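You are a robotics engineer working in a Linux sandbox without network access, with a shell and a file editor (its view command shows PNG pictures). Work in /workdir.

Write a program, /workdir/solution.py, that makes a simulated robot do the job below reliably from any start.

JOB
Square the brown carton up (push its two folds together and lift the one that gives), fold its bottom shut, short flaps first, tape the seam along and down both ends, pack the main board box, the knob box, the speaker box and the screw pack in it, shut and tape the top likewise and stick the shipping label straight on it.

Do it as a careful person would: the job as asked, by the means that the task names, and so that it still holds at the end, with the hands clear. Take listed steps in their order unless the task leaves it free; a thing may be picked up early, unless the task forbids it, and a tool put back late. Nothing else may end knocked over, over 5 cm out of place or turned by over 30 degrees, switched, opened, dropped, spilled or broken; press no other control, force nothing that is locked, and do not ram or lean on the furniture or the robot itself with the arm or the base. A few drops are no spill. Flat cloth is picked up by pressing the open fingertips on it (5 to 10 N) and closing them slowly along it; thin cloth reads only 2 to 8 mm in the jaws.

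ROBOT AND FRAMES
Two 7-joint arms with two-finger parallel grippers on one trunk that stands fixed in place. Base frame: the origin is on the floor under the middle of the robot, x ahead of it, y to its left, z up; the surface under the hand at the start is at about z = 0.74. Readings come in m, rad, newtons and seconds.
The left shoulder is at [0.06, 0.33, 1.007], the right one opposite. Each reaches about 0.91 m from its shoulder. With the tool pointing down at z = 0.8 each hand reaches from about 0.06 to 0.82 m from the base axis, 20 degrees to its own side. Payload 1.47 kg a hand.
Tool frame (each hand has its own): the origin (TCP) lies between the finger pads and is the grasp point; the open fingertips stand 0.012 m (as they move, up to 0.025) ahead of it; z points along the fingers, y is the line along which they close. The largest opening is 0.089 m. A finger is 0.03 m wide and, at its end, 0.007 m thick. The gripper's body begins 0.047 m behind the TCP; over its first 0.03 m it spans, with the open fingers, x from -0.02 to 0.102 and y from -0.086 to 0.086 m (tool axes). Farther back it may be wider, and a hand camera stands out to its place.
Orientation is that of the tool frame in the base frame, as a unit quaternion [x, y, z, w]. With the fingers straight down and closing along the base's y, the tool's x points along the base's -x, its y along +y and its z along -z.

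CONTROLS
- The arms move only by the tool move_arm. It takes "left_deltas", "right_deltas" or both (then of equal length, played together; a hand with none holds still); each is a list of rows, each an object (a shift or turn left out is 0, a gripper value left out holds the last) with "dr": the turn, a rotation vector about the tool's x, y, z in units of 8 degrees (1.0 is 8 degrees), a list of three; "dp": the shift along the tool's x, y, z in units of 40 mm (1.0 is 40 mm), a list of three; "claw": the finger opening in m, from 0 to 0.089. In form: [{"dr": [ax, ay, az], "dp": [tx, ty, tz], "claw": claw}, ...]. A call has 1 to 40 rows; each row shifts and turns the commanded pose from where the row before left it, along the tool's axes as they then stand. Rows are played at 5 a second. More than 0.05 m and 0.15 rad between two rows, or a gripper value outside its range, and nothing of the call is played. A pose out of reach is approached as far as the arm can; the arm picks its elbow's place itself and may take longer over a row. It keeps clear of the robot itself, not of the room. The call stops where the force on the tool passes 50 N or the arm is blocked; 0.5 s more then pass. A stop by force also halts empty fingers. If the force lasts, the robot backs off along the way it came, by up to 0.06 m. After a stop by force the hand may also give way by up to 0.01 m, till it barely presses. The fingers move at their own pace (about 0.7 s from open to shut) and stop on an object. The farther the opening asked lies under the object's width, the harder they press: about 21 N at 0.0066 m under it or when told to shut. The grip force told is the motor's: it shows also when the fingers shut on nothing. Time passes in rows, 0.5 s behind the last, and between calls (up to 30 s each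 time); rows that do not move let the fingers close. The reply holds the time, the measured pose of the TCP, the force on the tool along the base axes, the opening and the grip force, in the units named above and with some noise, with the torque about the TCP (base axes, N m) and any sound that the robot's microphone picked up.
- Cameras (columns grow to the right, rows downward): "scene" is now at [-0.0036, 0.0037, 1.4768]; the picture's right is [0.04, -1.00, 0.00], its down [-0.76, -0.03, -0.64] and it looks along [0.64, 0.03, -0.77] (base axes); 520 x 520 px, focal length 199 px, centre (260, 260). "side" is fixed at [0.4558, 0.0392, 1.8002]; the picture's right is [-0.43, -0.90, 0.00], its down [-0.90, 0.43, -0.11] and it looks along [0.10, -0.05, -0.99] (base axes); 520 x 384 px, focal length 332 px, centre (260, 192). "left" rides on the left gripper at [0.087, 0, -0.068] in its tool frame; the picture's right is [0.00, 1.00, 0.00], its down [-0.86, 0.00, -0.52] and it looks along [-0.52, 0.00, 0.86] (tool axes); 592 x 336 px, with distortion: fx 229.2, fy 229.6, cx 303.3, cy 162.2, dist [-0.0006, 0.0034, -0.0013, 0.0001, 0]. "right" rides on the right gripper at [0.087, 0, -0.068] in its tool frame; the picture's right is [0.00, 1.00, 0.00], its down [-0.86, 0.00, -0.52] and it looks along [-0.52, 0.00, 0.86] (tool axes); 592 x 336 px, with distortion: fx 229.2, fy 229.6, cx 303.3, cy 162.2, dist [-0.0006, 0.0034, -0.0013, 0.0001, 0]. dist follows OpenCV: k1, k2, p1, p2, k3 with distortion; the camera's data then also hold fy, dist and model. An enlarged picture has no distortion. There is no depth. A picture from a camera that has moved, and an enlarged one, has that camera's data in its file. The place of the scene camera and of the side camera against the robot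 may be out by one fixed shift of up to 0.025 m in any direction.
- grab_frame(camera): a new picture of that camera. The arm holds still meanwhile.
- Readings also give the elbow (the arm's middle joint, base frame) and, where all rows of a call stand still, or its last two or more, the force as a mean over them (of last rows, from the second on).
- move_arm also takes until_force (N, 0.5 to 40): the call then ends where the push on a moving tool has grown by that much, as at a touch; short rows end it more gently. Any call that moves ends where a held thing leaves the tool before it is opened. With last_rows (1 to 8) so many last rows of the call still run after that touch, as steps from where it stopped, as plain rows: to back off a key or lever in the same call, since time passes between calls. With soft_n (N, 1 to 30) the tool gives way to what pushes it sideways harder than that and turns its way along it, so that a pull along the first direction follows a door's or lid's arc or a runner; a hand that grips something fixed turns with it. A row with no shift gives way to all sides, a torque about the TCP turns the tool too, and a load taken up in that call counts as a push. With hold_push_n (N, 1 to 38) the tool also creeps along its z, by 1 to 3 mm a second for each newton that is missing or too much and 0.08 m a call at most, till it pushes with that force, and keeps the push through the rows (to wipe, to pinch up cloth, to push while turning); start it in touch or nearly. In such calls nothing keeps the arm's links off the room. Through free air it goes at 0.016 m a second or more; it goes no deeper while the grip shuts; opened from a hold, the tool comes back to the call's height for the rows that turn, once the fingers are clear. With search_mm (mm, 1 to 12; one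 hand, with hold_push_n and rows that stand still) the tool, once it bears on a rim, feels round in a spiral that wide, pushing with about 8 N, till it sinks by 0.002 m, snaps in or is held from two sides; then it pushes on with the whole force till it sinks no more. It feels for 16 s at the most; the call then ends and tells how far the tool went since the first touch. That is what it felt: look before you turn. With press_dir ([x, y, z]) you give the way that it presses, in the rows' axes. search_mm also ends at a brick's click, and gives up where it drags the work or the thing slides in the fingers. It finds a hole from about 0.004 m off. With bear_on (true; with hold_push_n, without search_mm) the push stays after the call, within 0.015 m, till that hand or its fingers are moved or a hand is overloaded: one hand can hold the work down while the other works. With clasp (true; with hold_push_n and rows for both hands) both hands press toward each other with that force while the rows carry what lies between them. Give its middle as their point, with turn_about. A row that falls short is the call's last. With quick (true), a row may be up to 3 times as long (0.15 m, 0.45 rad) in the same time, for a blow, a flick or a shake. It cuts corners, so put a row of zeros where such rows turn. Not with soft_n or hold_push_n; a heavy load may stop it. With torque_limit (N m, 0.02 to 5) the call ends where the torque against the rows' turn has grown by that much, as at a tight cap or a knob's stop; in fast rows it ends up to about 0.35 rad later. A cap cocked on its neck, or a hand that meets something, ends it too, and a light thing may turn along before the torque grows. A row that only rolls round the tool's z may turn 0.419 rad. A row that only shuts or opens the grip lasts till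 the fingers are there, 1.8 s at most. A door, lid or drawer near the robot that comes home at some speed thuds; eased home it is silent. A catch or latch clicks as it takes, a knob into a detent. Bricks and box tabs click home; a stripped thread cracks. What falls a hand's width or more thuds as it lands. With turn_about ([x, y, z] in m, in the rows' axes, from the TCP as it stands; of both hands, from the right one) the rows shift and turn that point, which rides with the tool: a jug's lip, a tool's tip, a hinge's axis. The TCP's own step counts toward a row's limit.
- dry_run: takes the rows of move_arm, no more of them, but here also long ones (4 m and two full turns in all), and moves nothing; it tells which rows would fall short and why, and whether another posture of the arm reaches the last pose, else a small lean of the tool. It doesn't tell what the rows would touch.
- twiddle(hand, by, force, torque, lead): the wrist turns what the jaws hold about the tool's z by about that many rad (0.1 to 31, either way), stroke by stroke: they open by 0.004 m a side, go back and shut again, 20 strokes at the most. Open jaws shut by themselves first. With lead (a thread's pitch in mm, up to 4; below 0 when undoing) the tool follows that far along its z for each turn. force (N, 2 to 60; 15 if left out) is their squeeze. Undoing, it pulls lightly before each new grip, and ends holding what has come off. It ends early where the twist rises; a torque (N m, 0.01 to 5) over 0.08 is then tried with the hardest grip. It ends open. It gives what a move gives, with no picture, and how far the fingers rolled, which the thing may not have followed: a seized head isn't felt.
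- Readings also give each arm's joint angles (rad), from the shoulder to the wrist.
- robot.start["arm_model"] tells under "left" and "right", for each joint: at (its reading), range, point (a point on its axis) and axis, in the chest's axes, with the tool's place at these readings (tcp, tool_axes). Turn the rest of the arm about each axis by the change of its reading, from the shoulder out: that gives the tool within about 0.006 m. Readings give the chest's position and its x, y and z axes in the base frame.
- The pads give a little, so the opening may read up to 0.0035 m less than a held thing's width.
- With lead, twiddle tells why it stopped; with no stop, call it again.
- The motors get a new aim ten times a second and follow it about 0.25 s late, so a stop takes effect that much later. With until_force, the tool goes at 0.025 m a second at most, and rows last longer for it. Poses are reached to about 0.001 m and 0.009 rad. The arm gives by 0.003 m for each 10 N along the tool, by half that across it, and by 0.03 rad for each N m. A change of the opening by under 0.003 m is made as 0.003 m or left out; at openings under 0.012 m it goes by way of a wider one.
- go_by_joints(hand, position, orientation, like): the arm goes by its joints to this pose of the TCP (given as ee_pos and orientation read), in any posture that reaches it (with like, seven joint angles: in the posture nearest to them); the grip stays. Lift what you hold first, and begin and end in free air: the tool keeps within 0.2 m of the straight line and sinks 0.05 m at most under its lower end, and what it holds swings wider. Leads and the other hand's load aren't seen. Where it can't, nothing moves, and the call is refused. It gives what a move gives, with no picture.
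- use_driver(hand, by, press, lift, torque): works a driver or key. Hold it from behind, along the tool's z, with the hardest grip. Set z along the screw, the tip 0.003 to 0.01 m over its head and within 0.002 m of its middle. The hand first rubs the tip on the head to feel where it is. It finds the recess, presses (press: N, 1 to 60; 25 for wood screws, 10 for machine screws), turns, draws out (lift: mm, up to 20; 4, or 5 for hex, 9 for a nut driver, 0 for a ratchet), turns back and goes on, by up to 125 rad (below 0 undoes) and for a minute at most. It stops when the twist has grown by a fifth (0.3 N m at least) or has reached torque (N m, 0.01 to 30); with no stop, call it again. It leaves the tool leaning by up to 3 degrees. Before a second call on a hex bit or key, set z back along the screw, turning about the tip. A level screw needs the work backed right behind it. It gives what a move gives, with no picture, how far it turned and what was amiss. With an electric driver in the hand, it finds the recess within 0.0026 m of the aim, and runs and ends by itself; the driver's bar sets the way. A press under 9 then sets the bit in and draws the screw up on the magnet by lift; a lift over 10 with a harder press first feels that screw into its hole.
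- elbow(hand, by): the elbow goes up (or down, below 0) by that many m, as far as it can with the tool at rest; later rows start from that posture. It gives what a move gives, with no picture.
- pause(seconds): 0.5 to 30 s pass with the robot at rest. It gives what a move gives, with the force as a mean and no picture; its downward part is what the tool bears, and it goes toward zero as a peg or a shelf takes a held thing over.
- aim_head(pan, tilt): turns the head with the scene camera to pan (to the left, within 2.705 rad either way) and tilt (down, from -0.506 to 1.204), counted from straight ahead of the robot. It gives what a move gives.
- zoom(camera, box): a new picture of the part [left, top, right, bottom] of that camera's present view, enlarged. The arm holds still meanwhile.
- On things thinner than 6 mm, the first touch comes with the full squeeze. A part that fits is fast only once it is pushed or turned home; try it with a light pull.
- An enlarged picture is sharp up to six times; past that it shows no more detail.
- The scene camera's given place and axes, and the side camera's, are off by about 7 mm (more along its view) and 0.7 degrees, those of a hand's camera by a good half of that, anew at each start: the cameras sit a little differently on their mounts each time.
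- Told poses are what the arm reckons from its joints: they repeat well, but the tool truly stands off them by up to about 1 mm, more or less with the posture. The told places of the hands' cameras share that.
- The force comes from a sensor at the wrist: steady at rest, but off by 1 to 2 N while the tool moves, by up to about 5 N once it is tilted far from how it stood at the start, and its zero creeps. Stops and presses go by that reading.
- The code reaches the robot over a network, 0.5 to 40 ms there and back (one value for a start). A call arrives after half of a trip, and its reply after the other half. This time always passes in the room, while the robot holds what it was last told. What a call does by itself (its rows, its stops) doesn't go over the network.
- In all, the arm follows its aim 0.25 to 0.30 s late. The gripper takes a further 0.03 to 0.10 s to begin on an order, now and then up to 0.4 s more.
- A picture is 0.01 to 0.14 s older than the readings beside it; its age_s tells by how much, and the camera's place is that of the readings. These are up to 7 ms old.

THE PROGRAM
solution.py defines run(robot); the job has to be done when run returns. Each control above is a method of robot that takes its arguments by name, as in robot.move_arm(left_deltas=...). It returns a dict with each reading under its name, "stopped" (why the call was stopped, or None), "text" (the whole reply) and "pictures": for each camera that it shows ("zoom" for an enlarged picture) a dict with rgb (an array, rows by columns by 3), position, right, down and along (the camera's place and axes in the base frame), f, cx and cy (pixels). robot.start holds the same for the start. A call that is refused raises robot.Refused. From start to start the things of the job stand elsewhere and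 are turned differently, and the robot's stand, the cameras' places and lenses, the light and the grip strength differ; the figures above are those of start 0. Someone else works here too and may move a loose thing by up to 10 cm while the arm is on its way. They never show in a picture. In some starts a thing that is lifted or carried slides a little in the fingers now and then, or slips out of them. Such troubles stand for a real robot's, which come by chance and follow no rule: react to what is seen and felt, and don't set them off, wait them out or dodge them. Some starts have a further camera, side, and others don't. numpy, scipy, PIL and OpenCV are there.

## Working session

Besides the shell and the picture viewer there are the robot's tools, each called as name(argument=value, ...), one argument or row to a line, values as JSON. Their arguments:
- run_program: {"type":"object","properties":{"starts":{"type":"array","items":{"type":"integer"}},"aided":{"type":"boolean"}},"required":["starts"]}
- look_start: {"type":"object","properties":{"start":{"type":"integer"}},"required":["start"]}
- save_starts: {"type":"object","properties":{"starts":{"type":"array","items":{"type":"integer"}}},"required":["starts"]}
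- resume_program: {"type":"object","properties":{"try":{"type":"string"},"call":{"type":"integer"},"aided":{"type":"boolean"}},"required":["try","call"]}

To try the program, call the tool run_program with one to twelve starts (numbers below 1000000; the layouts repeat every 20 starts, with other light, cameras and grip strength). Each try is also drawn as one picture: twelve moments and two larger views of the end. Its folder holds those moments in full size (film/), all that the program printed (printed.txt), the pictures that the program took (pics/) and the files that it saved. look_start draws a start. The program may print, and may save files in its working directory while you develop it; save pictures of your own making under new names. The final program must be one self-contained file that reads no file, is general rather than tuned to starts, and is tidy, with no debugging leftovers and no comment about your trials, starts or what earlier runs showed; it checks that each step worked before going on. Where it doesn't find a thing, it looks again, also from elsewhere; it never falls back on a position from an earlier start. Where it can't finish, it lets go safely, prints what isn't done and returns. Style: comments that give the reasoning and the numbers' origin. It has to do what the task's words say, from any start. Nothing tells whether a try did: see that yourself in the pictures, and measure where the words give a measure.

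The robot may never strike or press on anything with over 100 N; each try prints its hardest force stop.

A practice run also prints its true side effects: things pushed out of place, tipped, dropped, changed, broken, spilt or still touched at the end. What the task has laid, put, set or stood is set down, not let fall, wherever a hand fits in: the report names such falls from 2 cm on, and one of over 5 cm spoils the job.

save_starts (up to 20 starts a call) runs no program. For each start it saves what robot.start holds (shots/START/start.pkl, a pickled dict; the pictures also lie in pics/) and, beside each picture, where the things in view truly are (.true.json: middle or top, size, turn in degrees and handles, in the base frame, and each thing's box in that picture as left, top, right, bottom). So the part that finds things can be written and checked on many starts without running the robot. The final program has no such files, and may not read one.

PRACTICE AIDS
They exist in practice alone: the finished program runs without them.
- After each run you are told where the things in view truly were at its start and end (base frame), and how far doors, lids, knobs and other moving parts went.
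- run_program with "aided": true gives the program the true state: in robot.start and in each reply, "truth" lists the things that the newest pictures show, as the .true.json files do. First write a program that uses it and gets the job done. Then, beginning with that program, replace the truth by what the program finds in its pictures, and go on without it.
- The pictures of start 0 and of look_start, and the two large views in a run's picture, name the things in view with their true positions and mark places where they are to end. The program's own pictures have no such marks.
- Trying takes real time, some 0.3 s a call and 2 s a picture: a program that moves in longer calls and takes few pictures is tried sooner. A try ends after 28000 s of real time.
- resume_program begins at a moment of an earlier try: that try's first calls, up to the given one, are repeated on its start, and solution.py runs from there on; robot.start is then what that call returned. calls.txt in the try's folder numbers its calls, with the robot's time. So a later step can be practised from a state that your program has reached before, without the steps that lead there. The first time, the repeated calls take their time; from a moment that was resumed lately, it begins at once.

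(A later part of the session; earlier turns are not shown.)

```bash
cd /workdir/src; sed -n 1,520p p5.py
```

```text
# ---------------------------------------------------------------- hand poses at the carton

class Rim(NamedTuple):
    """A frame on the carton: m runs along the long walls, and h across them, to the right of m."""
    c: np.ndarray
    m: np.ndarray
    h: np.ndarray

    def at(self, m=0.0, h=0.0, z=0.0):
        return self.c + self.m * m + self.h * h + Z * z


def rim_of(spot, height):
    return Rim(vec(spot.x, spot.y, TABLE + height), heading(spot.yaw), heading(spot.yaw - 90))


def squeezing(rim, hand, angle, furthest=0):
    """Closed fingers on the flat carton's fold, when the end wall at the raised fold has come up by angle.

    The carton jams at its dead centre unless the fingers bear on the walls that do not turn: the left hand, which is the
    stop, on the lower one, and the right hand, leaning inward, on the upper one. Up to 32 degrees they squeeze with
    about 13 N. Then the right hand slips under its end wall and goes round that wall's hinge, and the left hand leans out
    of the way of the other end wall. Both draw the carton to the right, over the place that it has left."""
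    def by_angle(*values):
        return np.interp(angle, (32, 50, 88, 120), values)

    (c, s), slide = cs(angle), 0.073 * (1 - cs(max(angle, furthest))[0])
    if hand == 'left':
        m, z = by_angle(0.107, 0.116, 0.116, 0.116), by_angle(0.0028, 0.006, 0.0105, 0.014)
        lean = by_angle(12, 22, 38, 52)
    else:
        radius, lean = by_angle(0.171, 0.16, 0.16, 0.16), by_angle(-5, 35, 50, 50)
        m, z = -0.115 - radius * c, by_angle(-0.003, 0.002, 0.002, 0.002) + radius * s
    return placing((0, SIDE[hand] * 0.007, TIP), rim.at(m - slide, z=z), leaning(SIDE[hand] * rim.m, lean, rim.h))


def beside_fold(rim, hand):
    """Where a hand comes down before it squeezes, some 5 mm clear of the fold."""
    return squeezing(rim, hand, 2).shifted(rim.m * (0.016 if hand == 'left' else -0.019))


def folding(hinge, out, angle, lean, radius=0.068):
    """Closed fingers on the outside of a flap that is folded in by angle."""
    c, s = cs(angle)
    along, normal, R = Z * c - out * s, out * c + Z * s, leaning(out, lean, out)
    nearest = (box(0.015, 0.007, (0,)) @ R.T @ normal).min()
    return placing((0, 0, TIP), hinge + along * radius + normal * (0.002 - nearest), R)


def side_pinch(rim, angle):
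    """The long flap at +h, folded in by angle and held by its side edge, which leaves the space over the carton free."""
    c, s = cs(angle)
    along = Z * c - rim.h * s
    return Pose(rim.at(0.113, 0.091, -0.0015) + along * 0.068, frame(-rim.m * cs(65)[1] - along * cs(65)[0], -along))


def top_pinch(rim):
    """The upright long flap at -h, held from above."""
    return Pose(rim.at(h=-0.091, z=0.08), frame(-Z, -rim.m))


DROOP = 0.2    # a gun that has slid to its handle's end hangs so far down, so from there it is lowered by feel


def gun_grasp(shape):
    """The grasp for the gun as it lies, and its width there.
    Plate up, it is held behind the plate; on edge, by its roll."""
    if shape is GUN or shape is FLIPPED:
        return GUN_GRASP if shape is GUN else Pose(vec(-0.058, 0, 0.035), frame(-Z, X)), HANDLE
    nose, roll, _ = shape.rest.R[2]    # the hand comes from above, as far as the handle and the nose allow
    up = unit(vec(0.6 * min(nose, 0), np.sign(roll), 0))
    return shape.rest.then(Pose(ROLL + 0.032 * up, frame(-up, X))), 0.055


def handle_pinches(shape):
    """Ways to hold the handle that will do for dragging, the straightest first."""
    for roll, tilt in sorted(block((0, 20, -20, 35, -35), (0, 25, -25, 45), (0,))[:, :2].tolist(), key=np.linalg.norm):
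        for R in (rot(X, roll) @ leaning(-X, tilt, camera * X) for camera in (1, -1)):
            for x in (-0.065, -0.095, -0.125):
                pose = placing((0, 0, 0.01), shape.rest.carries((x, 0, 0.029)), R)
                yield pose.raised(max(0.003 - pose.carries(hand_outline(0.042))[:, 2].min(), 0))


def taping(rim, m, z, lean):
    """The gun with its roller's axis at m and z, and its handle leant from upright toward +m."""
    c, s = cs(lean)
    return placing(ROLLER, rim.at(m, z=z), np.column_stack([-Z * c - rim.m * s, Z * s - rim.m * c, -rim.h]))


def label_pinch(point, ahead, pitch, swivel):
    """Fingertips at point, one over and one under a label that runs on along ahead. The hand may swivel in its plane."""
    c, s = cs(pitch)
    return placing((0, 0, TIP), point, frame(ahead * c - Z * s, np.cross(ahead, Z)) @ rot(Y, swivel))


def peeling(spot, swivel):
    """Pinches 16 mm of the label's overhang, less if swivelled, and draws it off the feeder forward and up.
    The label is stiff. Fingers that came steeper or lower would bend it over the feeder's lip, and be pried open."""
    depth = 0.016 - 0.008 * abs(cs(swivel)[1])
    stages = (-0.02, 0.007, 15), (depth, 0.005, 15), (-0.06, 0.028, 15), (-0.08, 0.05, 20), (-0.06, 0.15, 25)
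    way = [label_pinch(spot.pose.carries((x - 0.057, 0, z + 0.075)), heading(spot.yaw), pitch, swivel)
           for x, z, pitch in stages]
    return [way[0].backed(0.03).raised(0.08), *way]


BESIDE = 0.036         # the leaflet shows the label on top, to one side of the seam
PAPER_THIN = 0.0003    # what jaws that hold the label read; empty ones read 0


def laying(rim, swivel):
    """The label droops, so it is lowered on an arc about the place for its far edge. Then the fingers draw out."""
    edge, free = rim.at(-0.057, BESIDE, 0.0035), 0.097    # the label's length beyond the pinch
    arc = [label_pinch(edge + rot(rim.h, angle) @ rim.m * free, -rim.m, pitch, swivel)
           for angle, pitch in ((36, 20), (28, 20), (20, 26), (13, 33), (8, 40))]
    return [arc[0].raised(0.04), *arc,
            arc[-1].shifted(rim.m * 0.036 + Z * 0.01), arc[-1].shifted(rim.m * 0.05 + rim.h * 0.15 + Z * 0.1)]


def rubbing(rim, m, h=BESIDE, z=0.028):
    return placing((0, 0, TIP), rim.at(m, h, z), leaning(unit(-rim.h - rim.m), 25, -rim.h))


def grasps(shape, tilts):
    """Ways to hold an item across its width, as the tool's poses in its frame. The fingers end 4 mm over the table."""
    alongs = (0, -0.012, 0.012) if shape.size[0] > 0.06 else (0,)
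    for tilt in tilts:
        for turn in np.arange(0, 360, max(shape.period, 30)):
            for along in alongs:
                point = heading(turn) * along + Z * (0.015 + 0.012 * abs(cs(tilt)[1]))
                yield placing((0, 0, 0.012), point, leaning(heading(turn), tilt, heading(turn)))


HANDY = Spot(0.5, 0.2, 0)    # here the left hand takes things most easily
SPARE = 0.012    # the jaws open so much wider than a thing; the hands' cameras place it to 3 mm

# The hand fits only into the middle of the carton, its camera along the seam. So each item goes in there, at this
# m and h, and the long ones are then pushed aside to the last h. That puts all four side by side on the floor.
SLOTS = {'main board box': (-0.051, -0.008, -0.058), 'knob box': (0.051, -0.008, -0.063),
         'speaker box': (-0.036, 0.011, None), 'screw pack': (0.036, 0.011, None)}
INSIDE, OVER = vec(LONG, WIDE) - 0.004, 0.197    # lifted by OVER from the floor, an item passes over the flaps


# ---------------------------------------------------------------- the job

class Job:
    """Every step looks first and checks last, and can be begun again after let_go."""

    def __init__(self, robot):
        self.bot = Bot(robot)
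        self.scene = Scene(self.bot)
        self.height = UPENDED    # of the rim that is uppermost
        self.across = self.along = None       # the carton's two work spots
        self.gun_home = self.gun_rest = None  # where the gun was found, and where it waits meanwhile
        self.rolled, self.packed, self.labelled = set(), set(), False
        self.bumps = Counter()    # how often the fingers have met something beside a thing
        self.swivel = 0    # of the hand that holds the label

    def steps(self):
        closing = [('fold the short flaps of the %s in', self.fold_short_flaps),
                   ('fold one long flap of the %s in', self.fold_far_flap),
                   ('turn the seam of the %s toward the robot', lambda: self.swing(self.along)),
                   ('fold the other long flap of the %s in', self.fold_last_flap),
                   ('tape the %s', self.tape)]
        return [('find the things', self.look_round),
                ('make room', self.make_room),
                ('square the carton up', self.square_up),
                ('stand it on its head', self.tip_up),
                *[(what % 'bottom', step) for what, step in closing],
                ('put the tape gun down', lambda: self.put_gun(self.gun_rest)),
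                ('turn the carton over', self.turn_over),
                *[('pack the ' + name, lambda name=name: self.pack(name)) for name in SLOTS],
                *[(what % 'top', step) for what, step in closing],
                ('put the tape gun back', lambda: self.put_gun(self.gun_home)),
                ('peel the label off', self.peel_label),
                ('lay the label on', self.lay_label),
                ('rub the label down', self.rub_label)]

    def look_round(self):
        """The work spots lie where both arms work well, far enough from the table's edge to carry the carton, and
        far enough from the label feeder for the left hand to come down between them. For taping, the seam is turned
        so that the right shoulder comes between the gun's handle and the right wrist."""
        self.scene.survey()
        self.gun_home = self.gun_rest = self.scene.spots['gun']
        edge = next(x for x in np.arange(0.1, 0.6, 0.005) if self.scene.margin((x, -0.15)) > 0)
        feeder = self.scene.spots['label'].pose.carries(LABEL.corners)
        x = max(0.5, edge + 0.11)
        self.across = Spot(max(0.47, edge + 0.075), -0.135, 90)
        y = max(min([-0.165, *feeder[feeder[:, 0] < x + 0.12, 1] - 0.275]), -0.2)
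        self.along = Spot(x, y, np.interp(y, (-0.2, -0.165), (181, 184)))

    # ------------------------------------------------------------ taking and setting down

    def room(self, name, at, width):
        """How near the hand comes to other things when it goes down on this one. Each bump there counts 5 mm less."""
        nearest = gap(hand_outline(width + SPARE), [at.backed(0.13), at], self.bot.obstacles(name))
        return nearest - 0.005 * self.bumps[name]

    def roomy_grasps(self, name, tilts):
        """The grasps of an item that leave the fingers 3 mm or more, the tight ones last; each with the hand's pose."""
        shape, pose = self.scene.shapes[name], self.scene.spots[name].pose
        rooms = [(self.room(name, pose.then(grasp), shape.size[1]), grasp) for grasp in grasps(shape, tilts)]
        rooms.sort(key=lambda pair: -min(pair[0], 0.007))
        return [(grasp, pose.then(grasp)) for room, grasp in rooms if room > 0.003]

    def slides(self, name, distances, turns, margin):
        """The spots on the table that a thing can be slid to without meeting another."""
        corners, spot, others = self.scene.shapes[name].corners, self.scene.spots[name], self.bot.obstacles(name)
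        least = min(gap(corners, [spot.pose], others) - 0.002, 0.01)
        ends = [Spot(*(spot.pose.p + heading(way) * far)[:2], spot.yaw + turn)
                for far, turn, way in product(distances, turns, range(0, 360, 30))]
        return [end for end in ends
                if self.scene.margin(end) > margin and gap(corners, [spot.pose, end.pose], others) > least]

    def take(self, hand, name, grasp, width, way=()):
        """Grips a thing on the table and lifts it, after a last look with the hand's camera."""
        bot, scene = self.bot, self.scene
        shape, spot = scene.shapes[name], scene.spots[name]
        bot.reach(hand, spot.pose.then(grasp).backed(0.13), spot.pose.then(grasp), *way)
        bot.grip(hand, 0.089)
        bot.move(**{hand: spot.pose.then(grasp).backed(0.05)}, step=0.025)
        expect(scene.look(name, shape, spot, 0.025, hand, 10), 'the %s is not where it was' % name)
        if shape.period < 30:
            scene.note(name, shape, scene.spots[name]._replace(yaw=spot.yaw))
        expect(scene.spots[name].matches(spot, 0.02, 10), 'the %s has been moved' % name)
        self.lift(hand, name, grasp, width, width + SPARE)

    def lift(self, hand, name, grasp, width, opening):
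        bot, scene = self.bot, self.scene
        at = scene.spots[name].pose.then(grasp)
        bot.sync(hand)
        bot.move(**{hand: at.backed(0.045)}, claw=opening, rest=3)
        bot.touch(hand, at, 6)
        if np.linalg.norm(bot.pose(hand).p - at.p) > 0.004:
            self.bumps[name] += 1
            raise Stuck('the fingers met something at the ' + name)
        expect(abs(bot.grip(hand, 0) - width) < 0.005, 'the fingers missed the ' + name)
        bot.held[hand] = Hold(name, grasp, width, scene.shapes[name].corners)
        del bot.solids[name]
        ups = [at] + [at.shifted(0.02 * heading(a)) for a in range(0, 360, 45)]    # it may lie under the label's overhang
        up = max(ups, key=lambda up: min(gap(bot.outline(hand), [up.raised(0.04)], bot.solids['label']), 0.008))
        bot.move(**{hand: [at.raised(0.01), up.raised(0.035), up.raised(0.1)]}, step=0.015)

    def set_down(self, hand, spot, floor=0.0, over=0.1, slowly=0.025, stack=0.03):
        """Lowers what the hand holds till it stands, no higher than stack over the floor, lets go and backs off."""
        bot, scene = self.bot, self.scene
        name, grasp, width, *_ = bot.held[hand]
        at = spot.pose.raised(floor).then(grasp)
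        bot.reach(hand, at.raised(over), at)
        bot.move(**{hand: at.raised(slowly)}, step=0.02, rest=1)
        bot.touch(hand, at.raised(-0.012), 8)    # enough to right a thing that has turned in the jaws
        high = bot.pose(hand).p[2] - at.p[2]
        if name == 'gun' and high > 0.03:    # a hanging nose jams on the table unless the hand draws back
            at = at.shifted(-heading(spot.yaw) * high / 2)
            if not bot.touch(hand, at.raised(high / 2), 12):
                bot.touch(hand, at.raised(-0.012), 8)
        if bot.pose(hand).p[2] - at.p[2] > stack:
            bot.move(**{hand: at.raised(over)}, step=0.02)
            raise Stuck('the %s came down on something' % name)
        del bot.held[hand]
        scene.note(name, scene.shapes[name], spot)
        bot.grip(hand, width + 0.01)
        bot.sync(hand)
        bot.leave(**{hand: Z * 0.032 if floor else -0.1 * at.R[:, 2]})

    def gun_lies(self, spot):
        self.scene.locate('gun')
        return self.scene.shapes['gun'] is GUN and self.scene.spots['gun'].matches(spot, 0.025, 15)

    def put_gun(self, spot):
        if 'gun' in self.scene.fallen:    # it may have knocked the carton along
            self.scene.locate('carton', turn=45)
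        if 'right' in self.bot.held or not self.gun_lies(spot):
            self.move_gun(spot)

    def move_gun(self, goal):
        """Lays the gun down at goal, plate down, however it lies now."""
        bot, scene = self.bot, self.scene
        for _ in range(4):
            if 'right' in bot.held:
                break
            shape, spot = scene.shapes['gun'], scene.spots['gun']
            grasp, width = gun_grasp(shape)
            if self.gun_lack(spot) > 0.012:
                self.drag_gun()
            elif width > HANDLE:
                self.lay_gun_flat(goal)
            else:
                self.take('right', 'gun', grasp, width, [goal.pose.then(grasp).raised(0.1)])
        expect('right' in bot.held, 'the gun cannot be taken')
        self.set_down('right', goal, over=DROOP, slowly=DROOP)
        if scene.shapes['gun'] is FLIPPED:
            self.turn_gun_over()
            self.set_down('right', goal, over=DROOP, slowly=DROOP)
        bot.park('right')
        expect(self.gun_lies(goal), 'the gun does not lie where it should')

    def gun_lack(self, spot):
        """How much room and reach the right hand would lack to take the gun from this spot with ease."""
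        grasp, width = gun_grasp(self.scene.shapes['gun'])
        at = spot.pose.then(grasp)
        too_far = self.bot.arms['right'].pull(at.backed(0.4).p, 0.685)    # 0.4 m behind the fingers is the wrist
        return max(0.012 - self.room('gun', at, width), 0) + np.linalg.norm(too_far)

    def refind_gun(self, spot):
        self.scene.note('gun', self.scene.shapes['gun'], spot)
        self.scene.fallen.add('gun')
        self.bot.park('right')
        self.scene.locate('gun')

    def lay_gun_flat(self, near):
        """Lifts a gun that stands on edge, and lets it go well past its balance, so that it sinks onto its plate."""
        bot, scene = self.bot, self.scene
        rest, (grasp, width) = scene.shapes['gun'].rest, gun_grasp(scene.shapes['gun'])
        R = rot(X, math.copysign(42, rest.R[2, 1]))
        tilted = Pose(-Z * (GUN.corners @ R.T)[:, 2].min(), R)
        start, laid, others = scene.spots['gun'], tilted.then(rest.inverse()).then(grasp), bot.obstacles('gun')
        outline = np.vstack([hand_outline(width + 0.01), laid.inverse().then(tilted).carries(GUN.corners)])
        for spot in (Spot(near.x - dx, near.y - dy, start.yaw + turn) for turn in (0, 45, -45, 90, -90, 135, -135)
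                     for dx in (0, 0.06) for dy in (0, 0.06)):
            at, to = start.pose.then(grasp), spot.pose.then(laid)
            way = [at.backed(0.13), at, at.raised(0.1), to.raised(0.1), to, to.backed(0.1)]
            if (min(map(scene.margin, spot.pose.carries(GUN.corners))) > -0.03
                    and gap(GUN.corners, [spot.pose], others) > 0.03
                    and gap(outline, way[2:5], others) > min(gap(outline, way[2:3], others) - 0.003, 0.02)
                    and bot.is_easy('right', way)):
                break
        else:
            raise Stuck('there is no room to lay the gun down')
        bot.reach('right', *way)
        self.lift('right', 'gun', grasp, width, 0.089)
        bot.held['right'], scene.shapes['gun'] = Hold('gun', laid, width, tilted.carries(GUN.corners)), GUN
        scene.fallen.add('gun')
        self.set_down('right', spot)
        self.refind_gun(spot)

    def drag_gun(self):
        """Pinches the handle from wherever the hand fits, and slides the gun to a better place."""
        bot, scene = self.bot, self.scene
        shape, spot, others = scene.shapes['gun'], scene.spots['gun'], bot.obstacles('gun')
        hand, ends = hand_outline(0.042), self.slides('gun', (0.04, 0.08, 0.12, 0.18), (0, 30, -30), 0.08)
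        body = bot.solids['gun'][1:]    # all but the handle
        pinches = [pinch for pinch in handle_pinches(shape) if gap(hand, [spot.pose.then(pinch)], body) > 0]
        for end in sorted(ends, key=self.gun_lack)[:10]:
            for at, to in ((spot.pose.then(pinch), end.pose.then(pinch)) for pinch in pinches):
                way = [at.backed(0.1), at, to, to.backed(0.1)]
                if gap(hand, way, others) > 0.005 and bot.is_easy('right', way):
                    print('drag', np.round(spot, 3), np.round(end, 3), self.gun_lack(end), spot.pose.inverse().then(at))  #DEV
                    bot.reach('right', *way)
                    bot.move(right=at.backed(0.05), claw=0.042, rest=3)
                    bot.touch('right', at, 6)
                    bot.grip('right', 0)
                    bot.move(right=to, step=0.01, turn=0.06)
                    bot.grip('right', 0.042)
                    bot.sync('right')
                    bot.move(right=way[-1], step=0.02)
                    return self.refind_gun(end)
        raise Stuck('the gun cannot be got at')

    def turn_gun_over(self):
        """The right hand holds the gun up, nose down. The left one takes the handle's end and rolls it half a turn,
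        and the right one takes it back. This is done to the left of the carton, where the left arm reaches so high."""
        bot, scene = self.bot, self.scene
        grasp, left = gun_grasp(FLIPPED)[0], heading(75)
        hanging = [placing((-0.04, 0, 0.029), vec(self.across.x, 0.17, 1.11), frame(rot(Z, -turn) @ left, -Z))
                   for turn in (0, 90, 180)]
        ends = [gun.then(Pose(vec(-0.135, 0, 0.029), frame(X, Z))) for gun in hanging]
        before, after = hanging[0].then(FLIP.inverse()).then(grasp), hanging[-1].then(GUN_GRASP)
        beside = after.shifted(Z * 0.17 - Y * 0.5)
        way = [Pose(vec(0.45, -0.52, 1.05), frame(-Z, heading(-30))),
               beside.shifted(-0.1 * Y).then(Pose(0 * X, rot(Y, -45))), beside, after.raised(0.17)]
        self.take('right', 'gun', grasp, HANDLE, way + [before])
        bot.move(right=way + [before])
        bot.reach('left', ends[0].shifted(left * 0.08), *ends)
        bot.grip('left', 0.06)
        bot.move(left=ends[0], step=0.01, rest=2)
        expect(abs(bot.grip('left', 0) - HANDLE) < 0.005, 'the left hand missed the gun')
        hold = bot.held.pop('right')
        bot.held['left'] = hold._replace(grasp=FLIP.then(hanging[0].inverse()).then(ends[0]))
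        bot.grip('right', 0.06)
        bot.move(right=after.backed(0.09), step=0.02)
        bot.move(left=ends[1:])
        bot.move(right=after, step=0.01, rest=2)
        expect(abs(bot.grip('right', 0) - HANDLE) < 0.005, 'the right hand missed the gun')
        del bot.held['left']
        bot.held['right'], scene.shapes['gun'] = Hold('gun', GUN_GRASP, HANDLE, GUN.corners), GUN
        bot.grip('left', 0.06)
        bot.leave(left=left * 0.1)
        bot.park('left')
        bot.move(right=way[::-1])

    def let_go(self, keep=()):
        """Puts back what the hands hold, and takes them out of the way."""
        bot, scene = self.bot, self.scene
        bot.sync(*HANDS)
        for hand in HANDS * 2:
            try:
                if hand not in bot.held and rows_between(bot.pose(hand), PARK[hand], 0.01, 0.05) > 1:
                    bot.grip(hand, min(bot.opening(hand) + 0.008, 0.089))
                    bot.give_way(hand, -0.03 * bot.pose(hand).R[:, 2])
                bot.give_way(hand, Z * np.clip(TABLE + 0.3 - bot.pose(hand).p[2], 0, 0.22))
                if hand in bot.held and bot.held[hand].name not in keep:
                    name = bot.held[hand].name
                    over = DROOP if name == 'gun' else 0.1
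                    scene.fallen.add(name)
                    self.set_down(hand, scene.spots[name], over=over, slowly=over, stack=0.09)
                bot.park(hand)
            except Exception as trouble:
                print('The %s hand could not get clear: %s' % (hand, trouble))
                bot.sync(hand)
        while bot.lost:
            name, pose = bot.lost.popitem()
            if name in FALLEN:
                scene.note(name, scene.shapes[name], spot_of(pose))
                scene.fallen.add(name)

    # ------------------------------------------------------------ making room

    def squeeze_room(self, hand, u, solids):
        """How near a hand comes to the solids when it squares the carton, working u off the fold's middle."""
        rim = rim_of(self.scene.spots['carton'], 0)
        rim = rim._replace(c=rim.at(h=u))
        first = beside_fold(rim, hand)
        way = [first.raised(0.1), first] + [squeezing(rim, hand, angle) for angle in range(10, 121, 10)]
        return gap(hand_outline(0), way, solids)

    def squeeze_place(self):
        solids = self.bot.obstacles('carton')
        return max((0, -0.015, 0.015, -0.03, 0.03),
                   key=lambda u: min([0.012] + [self.squeeze_room(hand, u, solids) for hand in HANDS]))

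    def hinders(self, shape, spot):
        """Whether a thing at this spot would be in the way of squaring the carton or of the work on it."""
        zone = Solid(Spot(self.along.x + 0.04, self.along.y, 0), (0.46, 0.36, 0.1))
        if zone.distance(spot.pose.carries(shape.corners)).min() < 0:
            return True
        flat = self.scene.shapes['carton'] is FLAT
        return flat and min(self.squeeze_room(hand, self.squeeze_place(), shape.solids(spot)) for hand in HANDS) < 0.006

    def make_room(self):
        scene = self.scene
        scene.locate('carton', turn=45)
        for name in ITEMS:
            scene.locate(name)
            if self.hinders(scene.shapes[name], scene.spots[name]):
                self.move_aside(name)
        scene.locate('gun')
        if self.hinders(scene.shapes['gun'], scene.spots['gun']):
            aside = [self.gun_home._replace(y=self.gun_home.y - dy) for dy in np.arange(0.03, 0.16, 0.01)]
            self.gun_rest = next((s for s in aside if not self.hinders(GUN, s._replace(y=s.y + 0.01))), aside[-1])
            self.move_gun(self.gun_rest)

    def move_aside(self, name):
        """Moves an item to a free spot. If it is hemmed in or far away, it is first drawn out."""
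        for _ in range(3):
            if self.shift(name):
                return
            self.draw_out(name)
        raise Stuck('the %s cannot be taken' % name)

    def shift(self, name):
        """Sets an item on a free spot that the left hand reaches with ease, if there is a way to take it."""
        bot, shape, spot = self.bot, self.scene.shapes[name], self.scene.spots[name]
        width, others = shape.size[1], bot.obstacles(name)
        places = sorted(block(np.arange(0.3, 0.7, 0.02), np.arange(0.08, 0.42, 0.02), (0,)), key=HANDY.gap)
        free = [s for p in places for s in (Spot(*p[:2], yaw) for yaw in (0, 90, 180, 270))
                if self.scene.margin(s) > shape.size[0] / 2 + 0.015 and gap(shape.corners, [s.pose], others) > 0.03]
        free = [s for s in free[:60] if not self.hinders(shape, s)]
        for grasp, at in self.roomy_grasps(name, (0, 15, -15, 28, -28, 40, -40)):
            for hand in (hand for hand in HANDS if bot.is_easy(hand, [at.backed(0.13), at])):
                for target, to in ((target, target.pose.then(grasp)) for target in free[:12]):
                    way = [at.raised(0.1), to.raised(0.1), to, to.backed(0.1)]
                    if self.room(name, to, width) > 0.01 and bot.is_easy(hand, [at.backed(0.13), at] + way, 3):
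                        self.take(hand, name, grasp, width, way)
                        self.set_down(hand, target)
                        bot.park(hand)
                        return True
        return False

    def draw_out(self, name):
        """Presses closed fingers on an item's top, and slides it to where it has more room and is nearer."""
        bot, scene = self.bot, self.scene
        shape, spot, others = scene.shapes[name], scene.spots[name], bot.obstacles(name)
        top = spot.pose.carries(Z * shape.size[2])
        for end in sorted(self.slides(name, (0.04, 0.07, 0.1), (0,), 0.04),
                          key=lambda end: HANDY.gap(end) - 10 * min(gap(shape.corners, [end.pose], others), 0.05))[:8]:
            by = end.pose.p - spot.pose.p
            for lean, camera, hand in product((0, 20, 40), range(0, 360, 90), HANDS):
                at = placing((0, 0, TIP), top, rot(np.cross(Z, by), lean) @ frame(-Z, heading(camera)))
                way = [at.backed(0.1), at, at.shifted(by), at.shifted(by).raised(0.1)]
                if gap(hand_outline(0), way, others) > 0.005 and bot.is_easy(hand, way):
                    bot.reach(hand, *way)
                    bot.move(**{hand: at.backed(0.02)}, step=0.02, claw=0, rest=3)
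                    if bot.touch(hand, at.raised(-0.012), 3):
                        bot.press(hand, 5, by)
                    bot.leave(**{hand: Z * 0.1})
                    bot.park(hand)
                    return scene.locate(name)
        raise Stuck('the %s cannot be got at' % name)

    # ------------------------------------------------------------ moving the carton

    def approach(self, **paths):
        """Brings the hands to the starts of their paths, and makes sure that the carton has not been moved meanwhile."""
        spot = self.scene.spots['carton']
        for hand, path in paths.items():
            self.bot.reach(hand, *path)
        if not self.scene.stands('carton'):
            self.bot.park(*paths)
            self.scene.locate('carton', turn=45)
            expect(self.scene.spots['carton'].matches(spot, 0.004, 2), 'the carton has been moved')
            for hand, path in paths.items():
                self.bot.reach(hand, *path)

    def see_carton(self, shut=False, hands=HANDS):
        self.scene.locate('carton', standing(self.height, shut), hands=hands, turn=45)
        return rim_of(self.scene.spots['carton'], self.height)

    def square_up(self):
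        if self.scene.shapes['carton'] is FLAT:
```

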